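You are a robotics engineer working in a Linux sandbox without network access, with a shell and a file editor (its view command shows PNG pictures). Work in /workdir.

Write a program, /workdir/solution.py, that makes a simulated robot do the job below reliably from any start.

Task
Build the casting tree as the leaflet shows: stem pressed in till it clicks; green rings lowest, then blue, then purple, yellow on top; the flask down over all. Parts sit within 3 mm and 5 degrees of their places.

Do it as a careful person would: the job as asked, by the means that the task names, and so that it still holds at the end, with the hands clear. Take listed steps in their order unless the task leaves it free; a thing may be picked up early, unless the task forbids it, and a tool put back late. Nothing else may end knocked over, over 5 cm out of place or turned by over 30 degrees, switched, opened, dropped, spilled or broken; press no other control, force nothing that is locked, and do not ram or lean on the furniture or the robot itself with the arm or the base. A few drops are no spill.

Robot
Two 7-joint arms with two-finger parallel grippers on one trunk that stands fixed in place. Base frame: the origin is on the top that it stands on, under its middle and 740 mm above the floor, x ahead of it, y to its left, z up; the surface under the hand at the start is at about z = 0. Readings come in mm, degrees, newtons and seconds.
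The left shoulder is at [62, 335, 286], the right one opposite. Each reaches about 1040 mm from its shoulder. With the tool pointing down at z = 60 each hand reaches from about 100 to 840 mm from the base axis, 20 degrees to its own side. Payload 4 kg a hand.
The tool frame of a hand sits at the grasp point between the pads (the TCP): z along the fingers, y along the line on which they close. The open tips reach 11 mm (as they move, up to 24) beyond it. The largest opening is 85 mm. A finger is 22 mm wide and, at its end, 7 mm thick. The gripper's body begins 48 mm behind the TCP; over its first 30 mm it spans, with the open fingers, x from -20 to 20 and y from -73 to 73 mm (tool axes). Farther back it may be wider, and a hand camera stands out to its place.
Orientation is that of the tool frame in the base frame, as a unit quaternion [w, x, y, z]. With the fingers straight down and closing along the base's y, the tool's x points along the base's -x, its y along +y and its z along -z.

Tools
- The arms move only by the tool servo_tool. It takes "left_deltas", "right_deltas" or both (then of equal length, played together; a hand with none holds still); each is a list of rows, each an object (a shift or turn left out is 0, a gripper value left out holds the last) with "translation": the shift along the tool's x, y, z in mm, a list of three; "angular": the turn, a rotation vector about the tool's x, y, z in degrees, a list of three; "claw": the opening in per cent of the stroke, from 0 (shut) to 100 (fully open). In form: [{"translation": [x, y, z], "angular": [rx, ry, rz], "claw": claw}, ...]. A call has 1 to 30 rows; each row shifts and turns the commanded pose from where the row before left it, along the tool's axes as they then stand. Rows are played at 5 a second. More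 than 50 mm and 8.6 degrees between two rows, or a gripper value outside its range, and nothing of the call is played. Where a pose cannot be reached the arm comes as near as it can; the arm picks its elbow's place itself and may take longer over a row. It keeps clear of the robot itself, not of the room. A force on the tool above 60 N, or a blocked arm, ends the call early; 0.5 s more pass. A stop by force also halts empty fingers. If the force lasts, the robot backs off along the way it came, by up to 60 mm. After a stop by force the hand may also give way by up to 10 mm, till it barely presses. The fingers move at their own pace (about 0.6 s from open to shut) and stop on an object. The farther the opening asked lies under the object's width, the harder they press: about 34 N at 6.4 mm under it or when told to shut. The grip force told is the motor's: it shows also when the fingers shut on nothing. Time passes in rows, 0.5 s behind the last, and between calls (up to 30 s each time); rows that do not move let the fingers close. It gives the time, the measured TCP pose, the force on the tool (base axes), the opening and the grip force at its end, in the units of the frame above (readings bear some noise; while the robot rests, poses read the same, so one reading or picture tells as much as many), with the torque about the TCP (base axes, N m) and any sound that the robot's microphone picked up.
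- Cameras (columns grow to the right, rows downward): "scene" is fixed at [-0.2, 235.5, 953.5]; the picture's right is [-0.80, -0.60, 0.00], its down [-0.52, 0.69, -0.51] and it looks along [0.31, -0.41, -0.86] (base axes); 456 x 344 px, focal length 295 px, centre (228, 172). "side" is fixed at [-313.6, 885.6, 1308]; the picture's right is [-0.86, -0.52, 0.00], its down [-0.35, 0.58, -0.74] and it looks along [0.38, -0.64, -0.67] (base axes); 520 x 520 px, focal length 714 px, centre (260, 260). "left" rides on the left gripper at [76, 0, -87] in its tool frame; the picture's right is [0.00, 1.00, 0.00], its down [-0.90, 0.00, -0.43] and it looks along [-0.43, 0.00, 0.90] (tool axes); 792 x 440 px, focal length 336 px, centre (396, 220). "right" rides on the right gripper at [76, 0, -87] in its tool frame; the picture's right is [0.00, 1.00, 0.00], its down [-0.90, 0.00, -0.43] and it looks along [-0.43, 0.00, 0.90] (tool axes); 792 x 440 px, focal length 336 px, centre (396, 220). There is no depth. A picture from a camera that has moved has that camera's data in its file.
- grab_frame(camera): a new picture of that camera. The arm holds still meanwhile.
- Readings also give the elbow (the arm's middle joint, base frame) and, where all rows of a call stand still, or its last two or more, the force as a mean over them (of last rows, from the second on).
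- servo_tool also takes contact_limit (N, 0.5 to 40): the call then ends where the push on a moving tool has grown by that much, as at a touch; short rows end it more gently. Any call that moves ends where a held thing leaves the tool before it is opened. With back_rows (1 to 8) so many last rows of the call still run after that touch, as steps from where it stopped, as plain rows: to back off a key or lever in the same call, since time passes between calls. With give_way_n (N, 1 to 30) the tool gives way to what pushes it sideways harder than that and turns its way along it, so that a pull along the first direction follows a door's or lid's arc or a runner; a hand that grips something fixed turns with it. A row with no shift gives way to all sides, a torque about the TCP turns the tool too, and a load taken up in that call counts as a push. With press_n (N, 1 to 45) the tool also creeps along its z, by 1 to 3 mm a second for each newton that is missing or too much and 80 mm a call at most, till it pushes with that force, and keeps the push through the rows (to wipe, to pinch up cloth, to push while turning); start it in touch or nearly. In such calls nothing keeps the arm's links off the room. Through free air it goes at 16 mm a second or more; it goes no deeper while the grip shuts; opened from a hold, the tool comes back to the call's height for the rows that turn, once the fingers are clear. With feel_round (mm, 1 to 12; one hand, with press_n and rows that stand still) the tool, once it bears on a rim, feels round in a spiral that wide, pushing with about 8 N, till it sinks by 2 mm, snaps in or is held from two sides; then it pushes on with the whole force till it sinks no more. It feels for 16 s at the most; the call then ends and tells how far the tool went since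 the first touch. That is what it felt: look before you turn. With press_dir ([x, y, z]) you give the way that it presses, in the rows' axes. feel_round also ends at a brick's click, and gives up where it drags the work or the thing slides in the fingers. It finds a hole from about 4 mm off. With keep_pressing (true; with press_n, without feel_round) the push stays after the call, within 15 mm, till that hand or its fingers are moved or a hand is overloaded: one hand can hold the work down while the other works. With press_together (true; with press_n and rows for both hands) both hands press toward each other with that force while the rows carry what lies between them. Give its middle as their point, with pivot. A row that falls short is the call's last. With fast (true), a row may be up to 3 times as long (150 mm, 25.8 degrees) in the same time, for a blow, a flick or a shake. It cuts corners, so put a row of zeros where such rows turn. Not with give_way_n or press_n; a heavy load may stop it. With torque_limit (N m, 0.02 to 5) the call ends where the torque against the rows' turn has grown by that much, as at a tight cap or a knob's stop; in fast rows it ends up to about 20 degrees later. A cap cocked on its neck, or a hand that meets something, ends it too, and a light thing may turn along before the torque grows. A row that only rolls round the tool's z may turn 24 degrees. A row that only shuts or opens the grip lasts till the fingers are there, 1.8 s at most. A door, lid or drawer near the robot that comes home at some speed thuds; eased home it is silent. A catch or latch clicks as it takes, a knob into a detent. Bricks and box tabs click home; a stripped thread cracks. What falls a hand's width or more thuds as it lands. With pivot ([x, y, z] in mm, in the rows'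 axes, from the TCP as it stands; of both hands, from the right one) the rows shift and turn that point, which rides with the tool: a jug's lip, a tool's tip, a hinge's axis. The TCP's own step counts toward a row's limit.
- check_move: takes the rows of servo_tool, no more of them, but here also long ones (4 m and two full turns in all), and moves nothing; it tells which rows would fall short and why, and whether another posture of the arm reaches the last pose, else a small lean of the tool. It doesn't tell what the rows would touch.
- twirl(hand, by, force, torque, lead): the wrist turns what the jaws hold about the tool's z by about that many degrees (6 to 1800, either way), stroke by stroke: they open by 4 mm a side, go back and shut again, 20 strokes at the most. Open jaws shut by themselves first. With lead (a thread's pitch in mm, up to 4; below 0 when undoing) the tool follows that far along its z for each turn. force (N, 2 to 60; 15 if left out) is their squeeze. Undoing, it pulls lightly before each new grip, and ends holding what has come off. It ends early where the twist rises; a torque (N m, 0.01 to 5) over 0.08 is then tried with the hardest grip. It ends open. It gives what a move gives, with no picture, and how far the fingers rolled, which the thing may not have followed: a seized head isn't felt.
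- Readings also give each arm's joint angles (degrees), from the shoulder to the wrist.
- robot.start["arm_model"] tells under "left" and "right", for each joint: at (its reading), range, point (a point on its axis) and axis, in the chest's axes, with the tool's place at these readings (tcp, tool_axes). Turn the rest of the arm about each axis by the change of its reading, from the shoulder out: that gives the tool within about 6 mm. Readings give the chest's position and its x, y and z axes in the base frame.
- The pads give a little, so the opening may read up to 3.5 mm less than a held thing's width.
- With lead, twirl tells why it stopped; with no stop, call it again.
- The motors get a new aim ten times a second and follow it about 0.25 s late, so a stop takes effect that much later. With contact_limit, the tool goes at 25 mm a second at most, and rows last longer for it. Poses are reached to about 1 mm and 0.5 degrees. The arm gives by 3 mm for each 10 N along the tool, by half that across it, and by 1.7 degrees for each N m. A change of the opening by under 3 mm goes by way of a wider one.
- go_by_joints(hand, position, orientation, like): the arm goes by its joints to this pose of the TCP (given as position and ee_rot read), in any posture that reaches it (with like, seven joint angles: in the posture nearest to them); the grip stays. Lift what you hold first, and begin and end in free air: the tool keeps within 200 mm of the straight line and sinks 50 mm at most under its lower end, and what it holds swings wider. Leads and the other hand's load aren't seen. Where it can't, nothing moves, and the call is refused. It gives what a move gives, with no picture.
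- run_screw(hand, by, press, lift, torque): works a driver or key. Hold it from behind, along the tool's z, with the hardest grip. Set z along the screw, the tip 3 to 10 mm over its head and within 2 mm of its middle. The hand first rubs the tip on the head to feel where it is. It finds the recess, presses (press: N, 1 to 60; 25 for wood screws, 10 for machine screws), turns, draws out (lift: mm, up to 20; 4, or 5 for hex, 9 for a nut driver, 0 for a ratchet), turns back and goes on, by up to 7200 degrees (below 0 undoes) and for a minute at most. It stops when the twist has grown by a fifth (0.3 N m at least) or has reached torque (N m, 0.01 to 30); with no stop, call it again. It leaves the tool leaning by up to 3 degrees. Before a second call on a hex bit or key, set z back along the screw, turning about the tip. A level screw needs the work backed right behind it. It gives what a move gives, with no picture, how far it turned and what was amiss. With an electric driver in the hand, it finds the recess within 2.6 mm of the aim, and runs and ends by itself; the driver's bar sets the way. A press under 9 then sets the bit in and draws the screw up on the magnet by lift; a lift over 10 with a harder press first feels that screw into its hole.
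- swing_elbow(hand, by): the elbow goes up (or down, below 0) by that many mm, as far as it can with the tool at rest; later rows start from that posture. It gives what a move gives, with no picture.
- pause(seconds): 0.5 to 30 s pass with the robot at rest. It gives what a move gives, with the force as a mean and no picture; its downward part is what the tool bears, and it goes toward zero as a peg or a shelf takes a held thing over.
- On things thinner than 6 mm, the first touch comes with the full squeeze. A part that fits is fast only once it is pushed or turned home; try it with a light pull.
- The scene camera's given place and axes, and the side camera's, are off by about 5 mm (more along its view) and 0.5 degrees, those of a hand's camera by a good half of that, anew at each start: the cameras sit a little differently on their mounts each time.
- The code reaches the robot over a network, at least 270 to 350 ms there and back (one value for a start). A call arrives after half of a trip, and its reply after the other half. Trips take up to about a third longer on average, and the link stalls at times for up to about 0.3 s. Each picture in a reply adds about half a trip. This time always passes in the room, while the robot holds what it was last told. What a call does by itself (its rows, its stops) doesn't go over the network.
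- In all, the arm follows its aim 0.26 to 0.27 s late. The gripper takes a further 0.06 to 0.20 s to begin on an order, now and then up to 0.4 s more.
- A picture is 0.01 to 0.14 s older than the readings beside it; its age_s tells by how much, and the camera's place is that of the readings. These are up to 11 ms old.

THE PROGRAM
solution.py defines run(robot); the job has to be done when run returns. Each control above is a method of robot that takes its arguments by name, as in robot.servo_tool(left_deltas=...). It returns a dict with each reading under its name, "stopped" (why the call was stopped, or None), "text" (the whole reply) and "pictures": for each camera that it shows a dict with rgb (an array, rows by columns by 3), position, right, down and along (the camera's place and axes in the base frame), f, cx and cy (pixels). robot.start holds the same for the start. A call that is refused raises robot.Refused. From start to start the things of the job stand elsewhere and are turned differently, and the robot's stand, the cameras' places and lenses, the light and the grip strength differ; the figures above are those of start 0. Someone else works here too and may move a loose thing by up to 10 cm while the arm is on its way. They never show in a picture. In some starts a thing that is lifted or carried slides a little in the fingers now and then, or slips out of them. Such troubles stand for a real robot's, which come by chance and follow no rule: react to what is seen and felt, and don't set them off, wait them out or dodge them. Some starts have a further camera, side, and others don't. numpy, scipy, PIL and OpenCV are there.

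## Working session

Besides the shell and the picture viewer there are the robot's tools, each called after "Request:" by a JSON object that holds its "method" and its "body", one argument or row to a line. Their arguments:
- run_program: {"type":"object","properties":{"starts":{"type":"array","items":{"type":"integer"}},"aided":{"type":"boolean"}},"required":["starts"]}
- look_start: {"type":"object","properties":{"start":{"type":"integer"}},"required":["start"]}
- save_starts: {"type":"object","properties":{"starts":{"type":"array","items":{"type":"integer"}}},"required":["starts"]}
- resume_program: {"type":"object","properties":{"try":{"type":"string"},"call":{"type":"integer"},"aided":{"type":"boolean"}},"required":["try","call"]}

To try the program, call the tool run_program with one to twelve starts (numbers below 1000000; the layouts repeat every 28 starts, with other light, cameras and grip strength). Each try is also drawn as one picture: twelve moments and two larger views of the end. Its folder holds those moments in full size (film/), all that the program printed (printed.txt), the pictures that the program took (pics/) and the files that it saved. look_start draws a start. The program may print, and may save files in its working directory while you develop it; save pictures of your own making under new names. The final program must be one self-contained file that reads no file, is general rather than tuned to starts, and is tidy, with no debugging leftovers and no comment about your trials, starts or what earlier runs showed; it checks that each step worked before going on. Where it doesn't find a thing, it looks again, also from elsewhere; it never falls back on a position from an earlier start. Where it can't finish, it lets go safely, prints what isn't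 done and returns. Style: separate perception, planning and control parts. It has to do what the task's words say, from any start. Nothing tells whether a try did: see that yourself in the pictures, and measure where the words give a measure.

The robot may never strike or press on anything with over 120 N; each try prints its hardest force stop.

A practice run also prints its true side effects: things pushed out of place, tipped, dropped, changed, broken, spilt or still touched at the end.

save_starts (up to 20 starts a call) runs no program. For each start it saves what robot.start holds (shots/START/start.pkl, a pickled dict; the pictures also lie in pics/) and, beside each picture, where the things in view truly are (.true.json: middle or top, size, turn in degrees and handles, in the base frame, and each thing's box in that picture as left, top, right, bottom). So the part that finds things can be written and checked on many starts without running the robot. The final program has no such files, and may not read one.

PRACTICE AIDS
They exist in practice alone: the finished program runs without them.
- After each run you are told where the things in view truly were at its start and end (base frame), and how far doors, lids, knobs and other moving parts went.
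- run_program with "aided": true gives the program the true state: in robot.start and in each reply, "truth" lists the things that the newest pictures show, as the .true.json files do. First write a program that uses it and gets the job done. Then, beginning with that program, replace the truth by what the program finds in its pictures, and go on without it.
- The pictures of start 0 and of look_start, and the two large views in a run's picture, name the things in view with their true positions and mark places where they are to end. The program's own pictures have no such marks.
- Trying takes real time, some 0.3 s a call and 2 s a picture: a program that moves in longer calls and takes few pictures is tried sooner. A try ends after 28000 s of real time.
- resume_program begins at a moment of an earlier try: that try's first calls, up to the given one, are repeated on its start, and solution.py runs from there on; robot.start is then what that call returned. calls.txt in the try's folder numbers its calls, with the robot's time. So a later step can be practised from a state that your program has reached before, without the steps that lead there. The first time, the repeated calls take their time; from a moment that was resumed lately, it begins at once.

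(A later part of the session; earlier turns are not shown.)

```bash
cd /workdir; cat src/5_control.py
```

```text
# ======================================================================================
# Control
# ======================================================================================

class Trouble(Exception):
    """A step did not go as planned; the job looks again and retries."""


class Stuck(Exception):
    """The job cannot be finished."""


class Arm:
    """One arm with its hand and camera. It tracks the commanded pose, which rows are relative to."""

    def __init__(self, robot, name):
        self.robot, self.name, self.reading = robot, name, robot.start
        self.side = 1 if name == "left" else -1
        self.chain = Chain(robot.start["arm_model"][name], robot.start["chest position"])
        self.parking = pointing_down([330, self.side * 560 - 50, 380], -self.side * 90)
        self.failures = []
        self.camera = Camera()
        self.aim = self.pose
        self.load = self.hold = self.grasp = None
        self.busy = True
        self.heard = ""

    def sense(self, key):
        return np.array(self.reading[f"{self.name}_{key}"], float)

    @property
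    def pose(self):
        w, x, y, z = self.sense("ee_rot")
        return Pose(self.sense("position"), Rotation.from_quat([x, y, z, w]).as_matrix())

    @property
    def joints(self):
        return self.sense("joint angles")

    @property
    def gap(self):
        return float(self.sense("finger_gap"))

    @property
    def force(self):
        """The push on the tool; a mean where the last call ended at rest."""
        return self.sense("mean force" if f"{self.name}_mean force" in self.reading else "force")

    def _take(self, reply):
        self.reading = reply
        self.heard += str(reply.get("heard") or "")

    @contextlib.contextmanager
    def remembering_failure(self, pose):
        """Notes the pose if the work from there fails, so that later plans prefer others."""
        try:
            yield
        except Trouble:
            self.failures.append(pose)
            raise

    def follow(self, poses, gap=None, rest=2, touch=None):
        """Plays one row per pose. With touch (N) it ends at a contact, and returns whether it did."""
        poses = list(poses)
        poses += [poses[-1] if poses else self.aim] * rest
        limits = {"contact_limit": touch} if touch else {}
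        for first in range(0, len(poses), 30):
            track = [self.aim] + poses[first:first + 30]
            steps = [a.offset_to(b) for a, b in zip(track, track[1:])]
            rows = [{"translation": s[:3].round(4).tolist(), "angular": s[3:].round(4).tolist()} for s in steps]
            if gap is not None:
                rows[0]["claw"] = float(np.clip(100 * gap / STROKE, 0, 100))
            self._take(self.robot.servo_tool(**{f"{self.name}_deltas": rows}, **limits))
            stopped = self.reading["stopped"]
            if stopped:
                self.settle()
                if touch and "as was asked" in stopped:
                    return True
                raise Trouble(f"the {self.name} arm was stopped: {stopped}")
            self.aim = track[-1]
        return False

    def move(self, *goals, step=45.0, **options):
        """Goes in straight lines through the goals."""
        poses, last = [], self.aim
        for goal in goals:
            poses += straight(last, goal, step)
            last = goal
        return self.follow(poses, **options)

    def settle(self):
        """Waits until the tool is at rest. The next move starts from where it then truly is."""
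        for _ in range(8):
            before = self.pose
            self._take(self.robot.pause(seconds=0.5))
            distance, angle = before.apart(self.pose)
            if distance < 0.25 and angle < 0.12:
                break
        self.aim = self.pose

    def lift_elbow(self):
        """Brings the arm back to the elbow-up posture that the plans reckon with."""
        postures = np.array([self.joints, self.chain.solve([self.pose], self.joints)[0][0]])
        now, wanted = self.chain.forward(postures)[2][:, 3]
        if np.linalg.norm(wanted - now) > 90 and wanted[2] - now[2] > 8:
            with contextlib.suppress(self.robot.Refused):
                self._take(self.robot.swing_elbow(hand=self.name, by=float(wanted[2] - now[2])))
                self.settle()

    def go_by_joints(self, goal):
        x, y, z, w = Rotation.from_matrix(goal.R).as_quat().tolist()
        self._take(self.robot.go_by_joints(hand=self.name, position=goal.p.tolist(), orientation=[w, x, y, z],
                                           like=self.chain.solve([goal])[0][0].tolist()))
        self.settle()

    def creep(self, goal, lead):
        """Comes to the goal from the side of the step lead, making good on each leg what the last one missed."""
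        for share in (1, 0.5, 0):
            self.move(goal.shifted(lead * share), step=4, rest=1)
            self.settle()

    def open(self, gap):
        self.load = self.hold = self.grasp = None
        self.follow([], gap=gap, rest=1)

    def shut(self):
        self.follow([], gap=0, rest=1)

    def look(self):
        self.settle()
        picture = self.robot.grab_frame(camera=self.name)["pictures"][self.name]
        return self.camera.view(picture, self.pose.p, self.gap)
```

```bash
cd /workdir; cat src/6_job.py
```

```text
# ======================================================================================
# The job
# ======================================================================================

# Where the right hand looks from (x, y, z, yaw, lean); the left one mirrors it about the bench's middle.
LOOKOUTS = [(400, -400, 335, 85, 0), (470, -330, 335, 130, 0), (540, -250, 345, 180, 14),
            (330, -170, 335, 180, -4), (400, -130, 335, 230, 10), (340, -330, 335, 262, 0)]
MOST_TROUBLES = 14


class Builder:
    def __init__(self, robot):
        self.robot = robot
        self.arms = [Arm(robot, "right"), Arm(robot, "left")]
        for arm, other in itertools.permutations(self.arms):
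            arm.chain.posts += other.chain.links(other.chain.solve([other.parking])[0])
        self.bench = Bench()
        self.surveys = 0
        self.outdated = True

    # Getting about

    def go(self, arm, goal, gap=None, high=False):
        """Takes the tool to a pose in free air, once the other arm is out of the way."""
        for other in self.arms:
            if other is not arm and other.busy:
                self.park(other)
        arm.busy = True
        with arm.remembering_failure(goal):
            self.travel(arm, goal, gap, high)

    def travel(self, arm, goal, gap, high):
        balls, step = hand_balls(max(gap or 0, arm.gap)), 45
        if arm.load:
            balls = np.r_[balls, load_balls(arm.load.kind, arm.hold)]
            step = 20 if arm.load.kind == "flask" else 35
        rows = plan_route(None if high else Scene(self.bench), arm.chain, arm.joints, arm.aim, goal, balls, step)
        if rows is None:
            raise Trouble(f"there is no clear way for the {arm.name} hand")
        arm.follow(rows, gap=gap, rest=3)
        above = arm.aim
        arm.settle()
        distance, angle = arm.pose.apart(above)
        if distance > 8 or angle > 3:
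            raise Trouble(f"the {arm.name} hand fell short of its goal")
        arm.lift_elbow()
        if above.apart(goal)[0] > 1 and arm.move(above, goal, step=20, touch=3, rest=1):
            raise Trouble(f"the {arm.name} hand touched something on its way down")

    def park(self, arm):
        try:
            self.travel(arm, arm.parking, None, True)
        except Trouble:
            if arm.aim.p[2] < CEILING:
                arm.move(arm.aim.shifted(UP * (CEILING + 20 - arm.aim.p[2])), step=20)
            arm.go_by_joints(arm.parking)
        arm.busy = False

    # Looking

    def survey(self):
        """Looks over the whole bench with both hands, and again from elsewhere while something is missing."""
        views = []
        for shift, swing in ((0, 0), (45, 25), (-45, -25)):
            for arm in sorted(self.arms, key=lambda arm: not arm.busy):
                own = []
                for x, y, z, yaw, lean in LOOKOUTS:
                    place = [x - abs(shift), y + shift if arm.side < 0 else -130 - y - shift, z]
                    self.go(arm, pointing_down(place, -arm.side * (yaw + swing), lean), STROKE, high=True)
                    own.append(arm.look())
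                if not self.surveys:
                    calibrate(own)
                views += own
            self.surveys += 1
            self.bench.take_stock(views)
            if not self.bench.missing():
                break
        self.outdated = False

    def look(self, arm):
        """Takes a picture, and notes if it shows that the flask has been moved."""
        view = arm.look()
        self.outdated |= any(has_gone(flask, view) for flask in self.bench.all("flask", "loose"))
        return view

    def measure_hold(self, arm):
        """Takes a picture and learns from it how the load sits in the hand."""
        view = self.look(arm)
        if not holds_load(arm):
            raise Trouble(f"the {arm.load.kind} part is not in the hand")
        found = locate_held(arm.load.kind, arm.grasp, view)
        if found.quality > 0.3:
            distance, angle = arm.grasp.apart(found.pose)
            arm.hold = found.pose
            if distance > 2 or angle > 3:
                arm.grasp = found.pose
        return view, found.quality > 0.3

    def views_of_tree(self, arm, count, distance=200):
        """Pictures of the tree from several sides."""
        base, scene, views = self.bench.one("base").pose, Scene(self.bench), []
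        for yaw in np.linspace(0, 360, count, endpoint=False):
            poses = []
            for lean, swing in itertools.product((-15, -5, 5), (0, 20, -20, 40, -40)):
                tool = pointing_down(np.zeros(3), yaw + swing, lean)
                camera = tool @ CAMERA_MOUNT
                poses.append(tool.shifted(base(UP * 125) - distance * camera.axis - camera.p))
            usable = (arm.chain.solve(poses)[1] > 8) & (scene.clearance(poses, hand_balls(STROKE)) > 12)
            if usable.any():
                self.go(arm, poses[usable.argmax()], STROKE)
                views.append(self.look(arm))
        return views

    # Picking up

    def choose(self, kind):
        """The thing to take next, the plan for it, and whether that builds it in or only puts it by."""
        bench, flask = self.bench, self.bench.one("flask")
        things = bench.all(kind, "askew")[:1] or bench.all(kind, "loose")
        if not things:
            raise Trouble(f"no {kind} part was found")
        targets = homes(bench.without(things[0]), kind)
        choice = plan_next(bench, things, targets, self.arms)
        if choice:
            return *choice, True
        if flask and kind != "flask" and plan_next(bench.without(flask), things, targets, self.arms):
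            things = [flask]
        choices = [(thing, plan_transfer(bench, thing, resting_places(bench, thing, self.arms), self.arms), False)
                   for thing in things]
        if not any(plan for _, plan, _ in choices):
            raise Trouble(f"no hand can get at a {kind} part")
        return min((choice for choice in choices if choice[1]), key=lambda choice: choice[1].cost)

    def pick(self, thing, plan):
        """Looks at the thing from close by and takes it. Returns False if it needs a new plan."""
        arm, hold, kind = plan.arm, plan.grip.hold, thing.kind
        thing.pose = plan.grip.pose
        planned = thing.pose @ hold.inverse()
        self.go(arm, backed(planned, HOVER), OPENINGS[kind])
        found = locate(thing, [self.look(arm)])
        if found is None:
            self.bench.unconfirmed.append(thing.pose.p)
            raise Trouble(f"the {kind} part is not where it was")
        if self.outdated:
            raise Trouble("the flask is not where it was")
        thing.pose = min(alike(kind, found.pose), key=lambda pose: pose.apart(thing.pose)[1])
        tool = thing.pose @ hold.inverse()
        distance, angle = tool.apart(planned)
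        if distance > 3 or angle > (2.5 if thing.lying else 6):
            return False
        with arm.remembering_failure(backed(tool, HOVER)):
            self.take(arm, thing, hold)
        return True

    @staticmethod
    def take(arm, thing, hold):
        tool, kind = thing.pose @ hold.inverse(), thing.kind
        arm.creep(backed(tool, 24), -10 * tool.axis)
        if arm.move(tool.shifted(UP * 3 * thing.lying), step=4, touch=3.5, rest=1):
            raise Trouble(f"the hand touched something on its way to the {kind} part")
        arm.settle()
        if thing.lying and arm.move(tool, step=0.7, touch=2):
            arm.move(arm.aim.shifted(UP * 1.5))
        grasp = arm.pose.inverse() @ thing.pose
        grasp.p[1] = hold.p[1]
        arm.shut()
        if abs(arm.gap - WIDTHS[kind]) > 3.5:
            raise Trouble(f"the fingers missed the {kind} part")
        step = way_out(thing)
        arm.load, arm.hold, arm.grasp, thing.place = thing, grasp, grasp, "held"
        arm.move(arm.aim.shifted(step), step=5, rest=1)

    # Putting in place

    def deliver(self, arm, home=None):
        """Builds in what the hand holds, best at this home. Without one, or where it cannot, it puts it by."""
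        thing = arm.load
        self.measure_hold(arm)
        options = [Grip(None, arm.hold, 0)]
        targets = [(pose, 6.0 * (pose.apart(home)[0] > 5)) for pose, _ in homes(self.bench, thing.kind) if home]
        plan = plan_transfer(self.bench, thing, targets, [arm], options)
        building = plan is not None
        if not building:
            plan = plan_transfer(self.bench, thing, resting_places(self.bench, thing, self.arms), [arm], options)
        if plan is None:
            raise Trouble(f"there is no place for the {thing.kind} part as it is held")
        self.go(arm, (plan.target @ arm.hold.inverse()).shifted(approach(thing.kind, plan.target)))
        if not building:
            self.put_by(arm, plan.target)
        elif thing.kind == "flask":
            self.lower_flask(arm, plan.target)
        elif thing.kind == "stem":
            self.press_stem(arm, plan.target)
        else:
            self.insert_ring(arm, plan.target)

    @staticmethod
    def let_go(arm, pose, place):
        thing = arm.load
        arm.open(OPENINGS[thing.kind])
        thing.pose, thing.place = pose, place
        arm.move(backed(arm.aim, 20), step=4, rest=0)
        arm.move(backed(arm.aim, HOVER - 20), step=12, rest=1)

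    def put_by(self, arm, target):
        thing = arm.load
        self.measure_hold(arm)
        tool = target @ arm.hold.inverse()
        arm.move(tool.shifted(UP * 12), step=15)
        arm.settle()
        arm.move(tool.shifted(UP * 10), tool.shifted(-UP * 6), step=1.5, touch=6 if thing.kind == "flask" else 2)
        self.let_go(arm, arm.pose @ arm.hold, "loose")
        if thing.kind in RINGS:
            thing.pose = ring_at(thing.kind, np.r_[thing.pose.p[:2], 4], [self.look(arm)], 8).pose
        self.outdated |= locate(thing, [self.look(arm)]) is None

    def line_up(self, arm, target, distance, landmark):
        """Holds the load before its target. Returns the target as this hand's camera sees it from there."""
        for _ in range(4):
            before = arm.hold
            arm.move((target @ before.inverse()).shifted(target.axis * distance), step=8)
            view, seen = self.measure_hold(arm)
            if seen and before.apart(arm.hold)[0] < 2 and before.apart(arm.hold)[1] < 3:
                found = fit(landmark.kind, landmark.pose, [view], np.array([1, 1, 0.3, 0.1, 0.1, 0.5]))
                return target.shifted((found.pose.p - landmark.pose.p) * (found.quality > 0.4))
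        raise Trouble(f"the {arm.load.kind} part cannot be made out in the hand")

    @staticmethod
    def push_in(arm, target, start, force):
        """Pushes the load along the target's axis until it meets this force. Returns how much is left to go."""
        tool = target @ arm.hold.inverse()
        if start:
            arm.creep(tool.shifted(target.axis * start), target.axis * 6)
        ahead = ((arm.pose @ arm.hold).p - target.p) @ target.axis
        arm.move(tool.shifted(target.axis * (ahead - 1)), tool.shifted(-target.axis * 2.5), step=1.3, touch=force)
        return float(((arm.pose @ arm.hold).p - target.p) @ target.axis)

    def press_stem(self, arm, home):
        stem = arm.load
        for _ in range(4):
            target = self.line_up(arm, home, STANDOFFS["stem"], self.bench.one("base"))
            arm.heard = ""
            left = self.push_in(arm, target, STEM_HOLE_DEPTH + 4, 6)
            if left < 6 and "snap" not in arm.heard:
                left = self.push_in(arm, target, 0, 18)
            if "snap" in arm.heard:
                self.let_go(arm, home, "built")
                return self.measure_tree(arm, stem)
            arm.move(arm.aim.shifted(home.axis * (STANDOFFS["stem"] - left)), step=4)
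        raise Trouble("the stem does not click in")

    def measure_tree(self, arm, stem):
        found = fit("stem", stem.pose, self.views_of_tree(arm, 3), np.array([1.5, 1.5, 1.5, 1, 1, 2]))
        if found.quality < GOOD or abs(found.pose.p[2] - stem.pose.p[2]) > 3:
            stem.place = "loose"
            raise Trouble("the stem does not sit in the base")
        stem.pose = found.pose

    def insert_ring(self, arm, home):
        ring = arm.load
        for aside in ((0, 0), (0, 0), (0, 1.4), (0, -1.4), (1.4, 0), (-1.4, 0), (0, 2.8), (0, -2.8)):
            target = self.line_up(arm, home, STANDOFFS[ring.kind] - 4, self.bench.one("stem")) @ Pose([*aside, 0])
            left = self.push_in(arm, target, SOCKET_DEPTH + 3, 5)
            if 2.5 <= left < SOCKET_DEPTH - 3:
                left = self.push_in(arm, target, 0, 9)
            if left < 2.5:
                ring.home = home
                self.let_go(arm, seated(home, ring.kind), "built")
                return self.check_rings(arm, [ring], [self.look(arm)])
            arm.move(arm.aim.shifted(home.axis * (SOCKET_DEPTH + 6 - left)), step=4, rest=0)
        raise Trouble(f"the {ring.kind} ring does not go into its socket")

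    def check_rings(self, arm, rings, views):
        """Marks the rings that are gone from their sockets or sit badly; in doubt it looks from more sides."""
        verdicts = [judge_ring(ring.kind, ring.home, views) for ring in rings]
        if len(views) < 3 and not all(right and found.quality > 0.35 for found, right in verdicts):
            views = views + self.views_of_tree(arm, 3)
            verdicts = [judge_ring(ring.kind, ring.home, views) for ring in rings]
        for ring, (found, right) in zip(rings, verdicts):
            if found.quality < 0.15:
                ring.place, self.outdated = "loose", True
            elif not right and ring.tries < 2:
                ring.pose, ring.place, ring.tries = found.pose, "askew", ring.tries + 1

    def lower_flask(self, arm, home):
        flask = arm.load
        for _ in range(3):
            for height, next_height in ((STANDOFFS["flask"] - 6, 100), (96, 27)):
                self.measure_hold(arm)
                tool = home @ arm.hold.inverse()
                arm.creep(tool.shifted(UP * height), UP * 4)
                if arm.move(tool.shifted(UP * next_height), step=4, touch=2.5):
                    break
            else:
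                self.measure_hold(arm)
                if self.push_in(arm, home, 16, 8) < 2.5:
                    self.let_go(arm, home, "built")
                    return self.check_flask(arm, flask)
            arm.move(arm.aim.shifted(UP * 12), step=4)
            self.measure_hold(arm)
            arm.move((home @ arm.hold.inverse()).shifted(UP * STANDOFFS["flask"]), step=6)
        raise Trouble("the flask does not go down over the tree")

    def check_flask(self, arm, flask):
        views = [arm.look()]
        for _ in range(2):
            found = fit("flask", flask.pose, views, np.array([3, 3, 3, 1.5, 1.5, 0]), reaches=(10, 6, 3, 1.5, 1.5))
            if found.quality > 0.3 and np.linalg.norm(found.pose.p - flask.pose.p) < 2.8:
                return
            views += self.views_of_tree(arm, 2, 290)
        flask.pose, flask.place = (found.pose, "askew") if found.quality > 0.3 else (flask.pose, "loose")
        raise Trouble("the flask does not sit on the base")

    # The whole

    def undone(self):
        """The kinds of parts that are not all built in, in the order in which they are due."""
        return [kind for kind in ORDER if len(self.bench.all(kind, "built")) < COUNTS[kind]]

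    def step(self):
        """Builds in one part, or does what has to come before that."""
        if self.outdated:
            self.survey()
        if not self.bench.one("base"):
            raise Stuck("the base was not found")
        if self.undone()[0] == "flask" and not self.bench.all("flask", "askew"):
            arm = next(arm for arm in self.arms if arm.busy)
            self.check_rings(arm, [ring for ring in self.bench.things if ring.home], self.views_of_tree(arm, 4))
            if self.outdated:
                return
        kind = self.undone()[0]
        for _ in range(4):
            thing, plan, building = self.choose(kind)
            if self.pick(thing, plan):
                return self.deliver(plan.arm, plan.target if building else None)
        raise Trouble(f"the {kind} part cannot be made out")

    def free_hands(self):
        """Puts by what a hand still holds, and gets the fingers clear of what is around them."""
        for arm in self.arms:
            if arm.busy:
                arm.settle()
                if arm.load and holds_load(arm):
                    self.deliver(arm)
                    continue
                if arm.load:
                    arm.load.place = "loose"
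                arm.open(max(arm.gap + 8, 20) if arm.gap < 30 else arm.gap)
                if arm.aim.p[2] < CEILING:
                    arm.move(backed(arm.aim, 30), step=6)

    def build(self):
        troubles, troubled = 0, False
        while self.undone():
            try:
                if troubled:
                    self.free_hands()
                troubled = False
                self.step()
            except (Trouble, self.robot.Refused) as trouble:
                troubles, troubled, self.outdated = troubles + 1, True, True
                print(f"Trying again: {trouble}")
                if troubles > MOST_TROUBLES:
                    raise Stuck(str(trouble))

    def withdraw(self):
        """Ends with the hands empty and away from the work."""
        for arm in self.arms:
            with contextlib.suppress(Trouble, self.robot.Refused):
                if arm.load:
                    self.free_hands()
            with contextlib.suppress(Trouble, self.robot.Refused):
                if arm.load:
                    arm.move(arm.aim.shifted(-UP * arm.aim.p[2]), step=5, touch=2 + 4 * (arm.load.kind == "flask"))
                    self.let_go(arm, arm.pose @ arm.hold, "loose")
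                if arm.busy:
                    self.park(arm)


def holds_load(arm):
    return abs(arm.gap - WIDTHS[arm.load.kind]) < 0.7 * WIDTHS[arm.load.kind]


def run(robot):
    builder = Builder(robot)
    try:
        builder.build()
        print("The casting tree is built.")
    except Stuck as reason:
        print(f"Not finished, as {reason}. Still to be built in: {', '.join(builder.undone())}.")
    builder.withdraw()
```

```bash
cd /workdir; cat src/3a_camera.py src/3c_fit.py
```

```text
# ======================================================================================
# Perception: cameras and colours
# ======================================================================================

BENCH = np.array([[-50.0, -580.0], [690.0, 440.0]])
WOOD = np.array([170.0, 147.0, 117.0])

# Each colour is a set of conditions on u = log(red / green), v = log(blue / green) and the brightness.
TINTS = {
    "green": lambda u, v, light: [ramp(-0.6 * v - u, 0.05, 0.14), ramp(v, -0.07, -0.17), ramp(u, 0.11, 0.05)],
    "blue": lambda u, v, light: [ramp(v - u, 0.1, 0.55), ramp(u, 0, -0.2)],
    "purple": lambda u, v, light: [ramp(u + v, 0.1, 0.5), ramp(v, -0.05, 0.15), ramp(u, 0.03, 0.15)],
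    "yellow": lambda u, v, light: [ramp(u + v, -0.2, -0.45), ramp(u, 0.02, 0.08), ramp(u, 0.6, 0.4)],
    "stem": lambda u, v, light: [ramp(u + 0.3 * v, 0.25, 0.6), ramp(v - 0.3 * u, 0.05, -0.1)],
    "base": lambda u, v, light: [ramp(light, 105, 80), ramp(v, -0.2, -0.1), ramp(np.abs(u), 0.35, 0.2)],
    "wood": lambda u, v, light: [ramp(np.abs(u + 0.58 * v), 0.07, 0.03), ramp(np.abs(v + 0.25), 0.14, 0.1),
                                 ramp(light, 40, 60)],
    "flask": lambda u, v, light: [ramp(np.log(light / cv2.morphologyEx(light, cv2.MORPH_OPEN, np.ones((7, 7)))),
                                       0.03, 0.25), ramp(v, -0.3, -0.18)],
}


def sample(image, pixels, outside=0.0):
    """The image's values at pixels of any shape."""
    flat = np.asarray(pixels, np.float32).reshape(-1, 2)
    padded = np.resize(flat, (len(flat) // 1000 + 1, 1000, 2))
    values = cv2.remap(image, padded, None, cv2.INTER_LINEAR, borderValue=(outside,) * 3)
    return values.reshape(-1, *image.shape[2:])[:len(flat)].reshape(pixels.shape[:-1] + image.shape[2:])


def ramp(values, low, high):
    return np.clip((values - low) / (high - low), 0, 1)


def with_shaded_lines(tint, light):
    """Adds thin dark lines near the tint: a dull colour does not show on narrow parts that lie in shade."""
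    around = cv2.morphologyEx(light, cv2.MORPH_CLOSE, np.ones((9, 9)))
    lines = ramp(np.log(around / light), 0.2, 0.55) * ramp(around, 95, 130)
    near = cv2.dilate(cv2.erode(tint, np.ones((3, 3))), cv2.getStructuringElement(cv2.MORPH_ELLIPSE, (25, 25)))
    return np.maximum(tint, np.minimum(lines, near)).astype(np.float32)


def paint(canvas, outlines, value=1):
    """Fills the convex hull of each set of pixels."""
    for pixels in outlines:
        hull = cv2.convexHull(np.round(np.clip(pixels, -9999, 9999) * 16).astype(np.int32))
        cv2.fillConvexPoly(canvas, hull, value, shift=4)
    return canvas


class Camera:
    """A hand's camera, with what has been learnt about its mount and its colours."""

    def __init__(self):
        self.mount = CAMERA_MOUNT
        self.wood = WOOD
        self.offsets = []

    def view(self, picture, tool_position, gap):
        axes = squared_up(np.c_[picture["right"], picture["down"], picture["along"]])
        tool = Pose(picture["position"], axes) @ CAMERA_MOUNT.inverse()
        self.offsets.append(tool.p - tool_position)
        tool.p = (tool.p - np.mean(self.offsets, 0) + tool_position) / 2
        return View(self, picture["rgb"], picture["f"], (picture["cx"], picture["cy"]), tool, gap)


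class View:
    """One picture, with the pose of the tool that took it."""

    def __init__(self, camera, rgb, focal, centre, tool, gap):
        self.camera, self.rgb, self.tool, self.gap = camera, np.asarray(rgb), tool, gap
        self.focal, self.centre = focal, np.array(centre) - 0.5
        self.maps = {}

    @property
    def pose(self):
        return self.tool @ self.camera.mount

    def project(self, points):
        local = self.pose.inverse()(points)
        return local[..., :2] / local[..., 2:].clip(1) * self.focal + self.centre

    def rays(self, pixels):
        flat = (np.asarray(pixels) - self.centre) / self.focal
        return unit(np.concatenate([flat, np.ones_like(flat[..., :1])], -1)) @ self.pose.R.T

    def at_height(self, pixels, z):
        rays = self.rays(pixels)
        return self.pose.p + rays * (z - self.pose.p[2]) / np.minimum(rays[..., 2:], -1e-3)

    def distance(self, point):
        return float(np.linalg.norm(point - self.pose.p))

    def blank(self):
        return np.zeros(self.rgb.shape[:2], np.uint8)

    @cached_property
    def image(self):
        return self.rgb.astype(np.float32)

    @cached_property
    def darkness(self):
        return -np.log(self.image.mean(2) + 15) / 0.7

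    @cached_property
    def unhidden(self):
        """1 where the picture shows something other than the hand's own fingers."""
        fingers = paint(self.blank(), [self.project(self.tool(block)) for block in finger_blocks(self.gap)])
        return 1 - cv2.dilate(fingers, np.ones((3, 3))).astype(np.float32)

    def shows(self, points):
        """Which points are in the picture and clear of the fingers; those between the pads always are."""
        held = np.abs(self.tool.inverse()(points)) < [40, self.gap / 2 - 0.5, 30]
        return (sample(self.unhidden, self.project(points)) > 0.99) | held.all(-1)

    def tint(self, kind):
        """How much each pixel has the colour of this kind of thing, from 0 to 1."""
        if kind not in self.maps:
            light = cv2.GaussianBlur(self.image, (0, 0), 0.6) * (WOOD / self.camera.wood) + 4
            r, g, b = np.log(light).transpose(2, 0, 1)
            tint = np.minimum.reduce(TINTS[kind](r - g, b - g, light.mean(2))).astype(np.float32)
            self.maps[kind] = with_shaded_lines(tint, light.mean(2)) if kind == "green" else tint
        return self.maps[kind]


# ======================================================================================
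# Perception: poses of known shapes
# ======================================================================================

Fit = namedtuple("Fit", "pose quality doubt")


def best_first(fits):
    return sorted(fits, key=lambda found: -found.quality)


def moved(pose, change, axes):
    """The pose shifted along and turned about the given axes, through its own origin."""
    return Pose(pose.p + axes @ change[:3], turn(axes @ change[3:]) @ pose.R)


def facing(views, point, most=6):
    """The nearest views that show the point."""
    return sorted((view for view in views if view.shows(point)), key=lambda view: view.distance(point))[:most]


def search(kind, guesses, views, spread, axes=np.eye(3)):
    """The pose near one of the guesses at which the shape lies on its own colour and covers it best."""
    rng, shape, windows = np.random.default_rng(0), SHAPES[kind], []
    skin = shape.skin[rng.permutation(len(shape.skin))[:120]]
    p, R = np.array([pose.p for pose in guesses]), np.array([pose.R for pose in guesses])
    middle = (p + R @ shape.middle).mean(0)
    for view in views:
        scale = view.focal / view.distance(middle)
        half = int(scale * (1.3 * shape.radius + 2 * max(spread[:3]))) + 2
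        corner = np.round(view.project(middle)) - half
        tint = sample(view.tint(kind), np.mgrid[:2 * half, :2 * half].T + corner)
        spots = np.argwhere(tint.T > 0.5).astype(np.float32)
        windows.append((view, scale, corner, tint, spots[rng.permutation(len(spots))[:50]]))
    for share in (1, 0.7, 0.5, 0.35, 0.25, 0.15, 0.1):
        parents = np.resize(np.arange(len(p)), max(200, 8 * len(p)))
        changes = rng.normal(size=(len(parents), 6)) * spread * share
        changes[:len(p)] = 0
        p, R = p[parents] + changes[:, :3] @ axes.T, turn(changes[:, 3:] @ axes.T) @ R[parents]
        points, score = skin @ R.transpose(0, 2, 1) + p[:, None], np.zeros(len(p))
        for view, scale, corner, tint, spots in windows:
            pixels = (view.project(points) - corner).astype(np.float32)
            blur = np.clip(0.4 * share * max(spread[:3]) * scale, 0.7, 12)
            score += sample(cv2.GaussianBlur(tint, (0, 0), blur), pixels).mean(1)
            if len(spots) > 5:
                squares = ((pixels ** 2).sum(2)[..., None] - 2 * pixels @ spots.T).min(1) + (spots ** 2).sum(1)
                score += np.exp(-squares / (0.16 * shape.radius * scale) ** 2).mean(1)
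        best = np.argsort(-score)[:int(25 * share) + 3]
        p, R = p[best], R[best]
    return Pose(p[0], R[0])


def outline_edges(kind, pose, view, reach):
    """The outline's points that the view shows, their normals, where their edges are, and which are clear."""
    points, normals = outline(SHAPES[kind], pose, view)
    shown = view.shows(pose(points))
    points, normals = points[shown], normals[shown]
    tint = None if kind == "flask" else view.tint(kind)
    edges = (points, normals, *find_edges(view, tint, view.project(pose(points)), normals, reach))
    if kind != "flask":
        return edges
    body = points[:, 2] < -10
    return [np.concatenate([side[body], rim]) for side, rim in zip(edges, rim_edges(pose, view, reach))]


def rim_edges(pose, view, reach):
    """The same for the flask's upper rim, which shows as a thin bright line."""
    points = circle(RIM_RADIUS, 0, 240)
    pixels = view.project(pose(points))
    normals = unit(view.project(pose(points * 1.01)) - pixels)
    along = unit(np.roll(pixels, -1, 0) - np.roll(pixels, 1, 0))
    normals = unit(normals - along * (normals * along).sum(1, keepdims=True))
    steps = np.arange(-reach - 5, reach + 5.01, 0.25)
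    profile = np.log(sample(view.image, pixels[:, None] + normals[:, None] * steps[:, None]).mean(-1) + 10)
    half = np.clip(view.focal / np.linalg.norm(pose(points) - view.pose.p, axis=1), 1, 2.5)[:, None, None]
    apart = (steps[20:-20, None] - steps) / half
    weights = [np.exp(-(apart - side) ** 2) for side in (0, -2, 2)]
    middle, inside, outside = [(w * profile[:, None]).sum(2) / w.sum(2) for w in weights]
    ridge = middle - np.maximum(inside, outside)
    found = pixels + normals * steps[20:-20][ridge.argmax(1), None]
    shown = view.shows(pose(points))
    return points[shown], normals[shown], found[shown], ridge.max(1)[shown] > 0.04


def fit(kind, pose, views, slack, axes=np.eye(3), start=None, reaches=(4, 2.5, 1.5, 1.5)):
    """Fits the shape's outline to the views. Slack is how far it may plausibly be off the given pose.

    Quality is the share of the outline that is confirmed; doubt is the spread left in the six numbers.
    """
    change, slack = np.zeros(7), np.r_[slack, 0.3] + 1e-4
    if start is not None:
        change[:6] = np.r_[(start.p - pose.p) @ axes, turn_vector(start.R @ pose.R.T) @ axes]

    def errors(change):
        at = moved(pose, change[:6], axes)
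        return np.concatenate([((view.project(at(points)) - found) * normals).sum(1) + change[6]
                               for view, (points, normals, found, _) in zip(views, edges)])

    for reach in reaches:
        edges = [outline_edges(kind, moved(pose, change[:6], axes), view, reach) for view in views]
        clear = np.concatenate([edge[3] for edge in edges] + [np.zeros(0, bool)])
        if clear.sum() < 12:
            return Fit(pose, 0.0, slack[:6])
        change, error, doubt = settle(errors, change, slack, 0.25 * reach, clear)
    return Fit(moved(pose, change[:6], axes), float(np.mean(clear & (np.abs(error) < 0.8))), doubt[:6])


# ======================================================================================
# Perception: finding the things on the bench
# ======================================================================================

RESTING = np.array([1, 1, 0.05, 0.002, 0.002, 1.0])
CELL, CEILING = 5.0, 275.0


def bench_grid(cell, z=0.0):
    xs, ys = np.meshgrid(*[np.arange(low, high, cell) for low, high in BENCH.T], indexing="ij")
    return np.stack([xs, ys, np.full_like(xs, z)], -1)


def sweep(kind, views, z, pattern, cell=2.5):
    """Scores for a level pattern (a function of the radius) at height z, all over the bench."""
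    grid = bench_grid(cell, z)
    radii = np.hypot(*np.mgrid[-36:37, -36:37]) * cell
    kernel = pattern(radii).astype(np.float32)
    kernel = np.where(kernel > 0, kernel / kernel[kernel > 0].sum(), kernel / max(-kernel[kernel < 0].sum(), 1e-6))
    total, count = 0, 1.0
    for view in views:
        pixels = view.project(grid)
        shown = sample(view.unhidden, pixels)
        weight = cv2.filter2D(shown, -1, kernel.clip(0)) ** 4
        total = total + weight * np.sqrt(cv2.filter2D(sample(view.tint(kind), pixels) * shown, -1, kernel).clip(0))
        count = count + weight
    return grid, total / count


def peaks(grid, scores, apart, least, most):
    """The places of the highest scores, each the highest within so many cells."""
    top = (scores == ndimage.maximum_filter(scores, 2 * apart + 1)) & (scores > least)
    return grid[top][np.argsort(-scores[top])[:most]]


def ring_at(kind, place, views, reach=4.0):
    """The best fit of a ring near a place: upright in a rack, lying flat, or propped on something."""
    tilt, height = LYING[kind]
    level = min((0, RACK_TOP, BASE_FLOOR), key=lambda z: abs(z + height - place[2]))
    flat = [spun(yaw, np.r_[place[:2], level + height]) @ Pose(R=turn(EAST * tilt)) for yaw in range(0, 360, 20)]
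    trials = [(flat, [reach, reach, 0.4, 0.5, 0.5, 12], 0.06), (flat, [reach, reach, 4, 10, 10, 12], 0)]
    if place[2] > RACK_TOP + 10:
        upright = [spun(yaw, np.r_[place[:2], RACKED_HEIGHT]) for yaw in range(0, 180, 20)]
        trials.insert(0, (upright, [reach, reach, 0.4, 0.4, 0.4, 12], 0.12))
    scored = []
    for guesses, spread, bonus in trials:
        start = search(kind, guesses, views, np.array(spread) * [1, 1, 0.5, 0.5, 0.5, 1])
        found = fit(kind, start, views, spread, reaches=(2.5, 1.5, 1.5))
        scored.append((found.quality + bonus, found))
        if found.quality > 0.6:
            break
    return max(scored, key=lambda entry: entry[0])[1]


def find_rings(kind, views, most):
    """Fits of the rings of one colour, the best first."""
    sweeps = [sweep(kind, views, z, lambda r: (r < 14) * 1.0 - (np.abs(r - 21) < 3)) for z in (4, 19, RACKED_HEIGHT)]
    grids, scores = map(np.array, zip(*sweeps))
    level = scores.argmax(0)[None]
    grid = np.take_along_axis(grids, level[..., None], 0)[0]
    places = peaks(grid, scores.max(0), 7, 0.12, most + 3)
    fits = [ring_at(kind, place, facing(views, place)) for place in places]
    kept = []
    for found in best_first(fits):
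        if all(np.linalg.norm(found.pose.p - other.pose.p) > 12 for other in kept):
            kept.append(found)
    return kept


def stem_at(place, views):
    """The best fit of the stem near a place: standing on its foot or, if the place is low, lying."""
    if place[2] > 40:
        spread = np.array([5, 5, 0.3, 0.2, 0.2, 10])
        guesses = [spun(yaw, np.r_[place[:2], -STEM_FOOT]) for yaw in range(0, 90, 15)]
    else:
        spread = np.array([7, 7, 4, 6, 6, 6])
        guesses = [spun(yaw, place) @ Pose(R=turn(EAST * tilt)) @ spun(roll, -SHAPES["stem"].middle)
                   for yaw in range(0, 360, 15) for tilt, roll in ((81, 0), (90, 22), (90, 45), (90, 68))]
    return fit("stem", search("stem", guesses, views, spread), views, spread)


def find_stem(views):
    places = [place for z in (60, 19) for place in peaks(*sweep("stem", views, z, lambda r: (r < 14) * 1.0), 12, 0.2, 3)]
    fits = []
    for place in places:
        fits.append(stem_at(place, facing(views, place)))
        if fits[-1].quality > 0.65:
            break
    return best_first(fits)


def find_base(views):
    fits = []
    for place in peaks(*sweep("base", views, 40, lambda r: (r < 55) * 1.0 - (np.abs(r - 76) < 8)), 20, 0.3, 3):
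        near = facing(views, place)
        first = fit("base", Pose(place * [1, 1, 0]), near, RESTING * 10, reaches=(10, 5, 2)).pose
        tabs = np.concatenate([box((-8, 8), (y, y + 6), (4, 4)) for y in (-66, 60)])
        darkness = [sum(sample(1 - view.tint("wood"), view.project(spun(yaw, first.p)(tabs))).sum() for view in near)
                    for yaw in range(0, 180, 3)]
        fits.append(fit("base", spun(3 * np.argmax(darkness), first.p), near, RESTING * 5))
    return best_first(fits)


def find_flask(views):
    pattern = lambda r: (np.abs(r - FLASK_RADIUS) < 2) * 1.0 - (np.abs(np.abs(r - FLASK_RADIUS) - 7) < 2)
    fits = [fit("flask", Pose(place), facing(views, place), RESTING * [5, 5, 5, 5, 5, 0])
            for place in peaks(*sweep("flask", views, FLASK_HEIGHT, pattern), 10, 0.1, 3)]
    return best_first(fits)


FINDERS = {"base": find_base, "stem": find_stem, "flask": find_flask}


def carve(views, flask):
    """Heights under which unknown things may stand: what lies before visible bench is free."""
    ground = bench_grid(CELL).astype(np.float32)
    heights = np.full(ground.shape[:2], CEILING)
    for view in views:
        hidden = paint(view.blank(), [view.project(flask(SHAPES["flask"].corners * 1.05))] if flask else [])
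        bench = np.maximum.reduce([view.tint(kind) for kind in ("wood", "yellow")]) > 0.5
        bench = cv2.erode((bench * view.unhidden * (1 - hidden)).astype(np.float32), np.ones((4, 4)))
        for z in np.arange(0, min(CEILING, view.pose.p[2] - 40), 6.0):
            open_ = heights > z
            heights[open_] = np.where(sample(bench, view.project(ground[open_] + UP * z)) > 0.9, z, heights[open_])
    return heights
```

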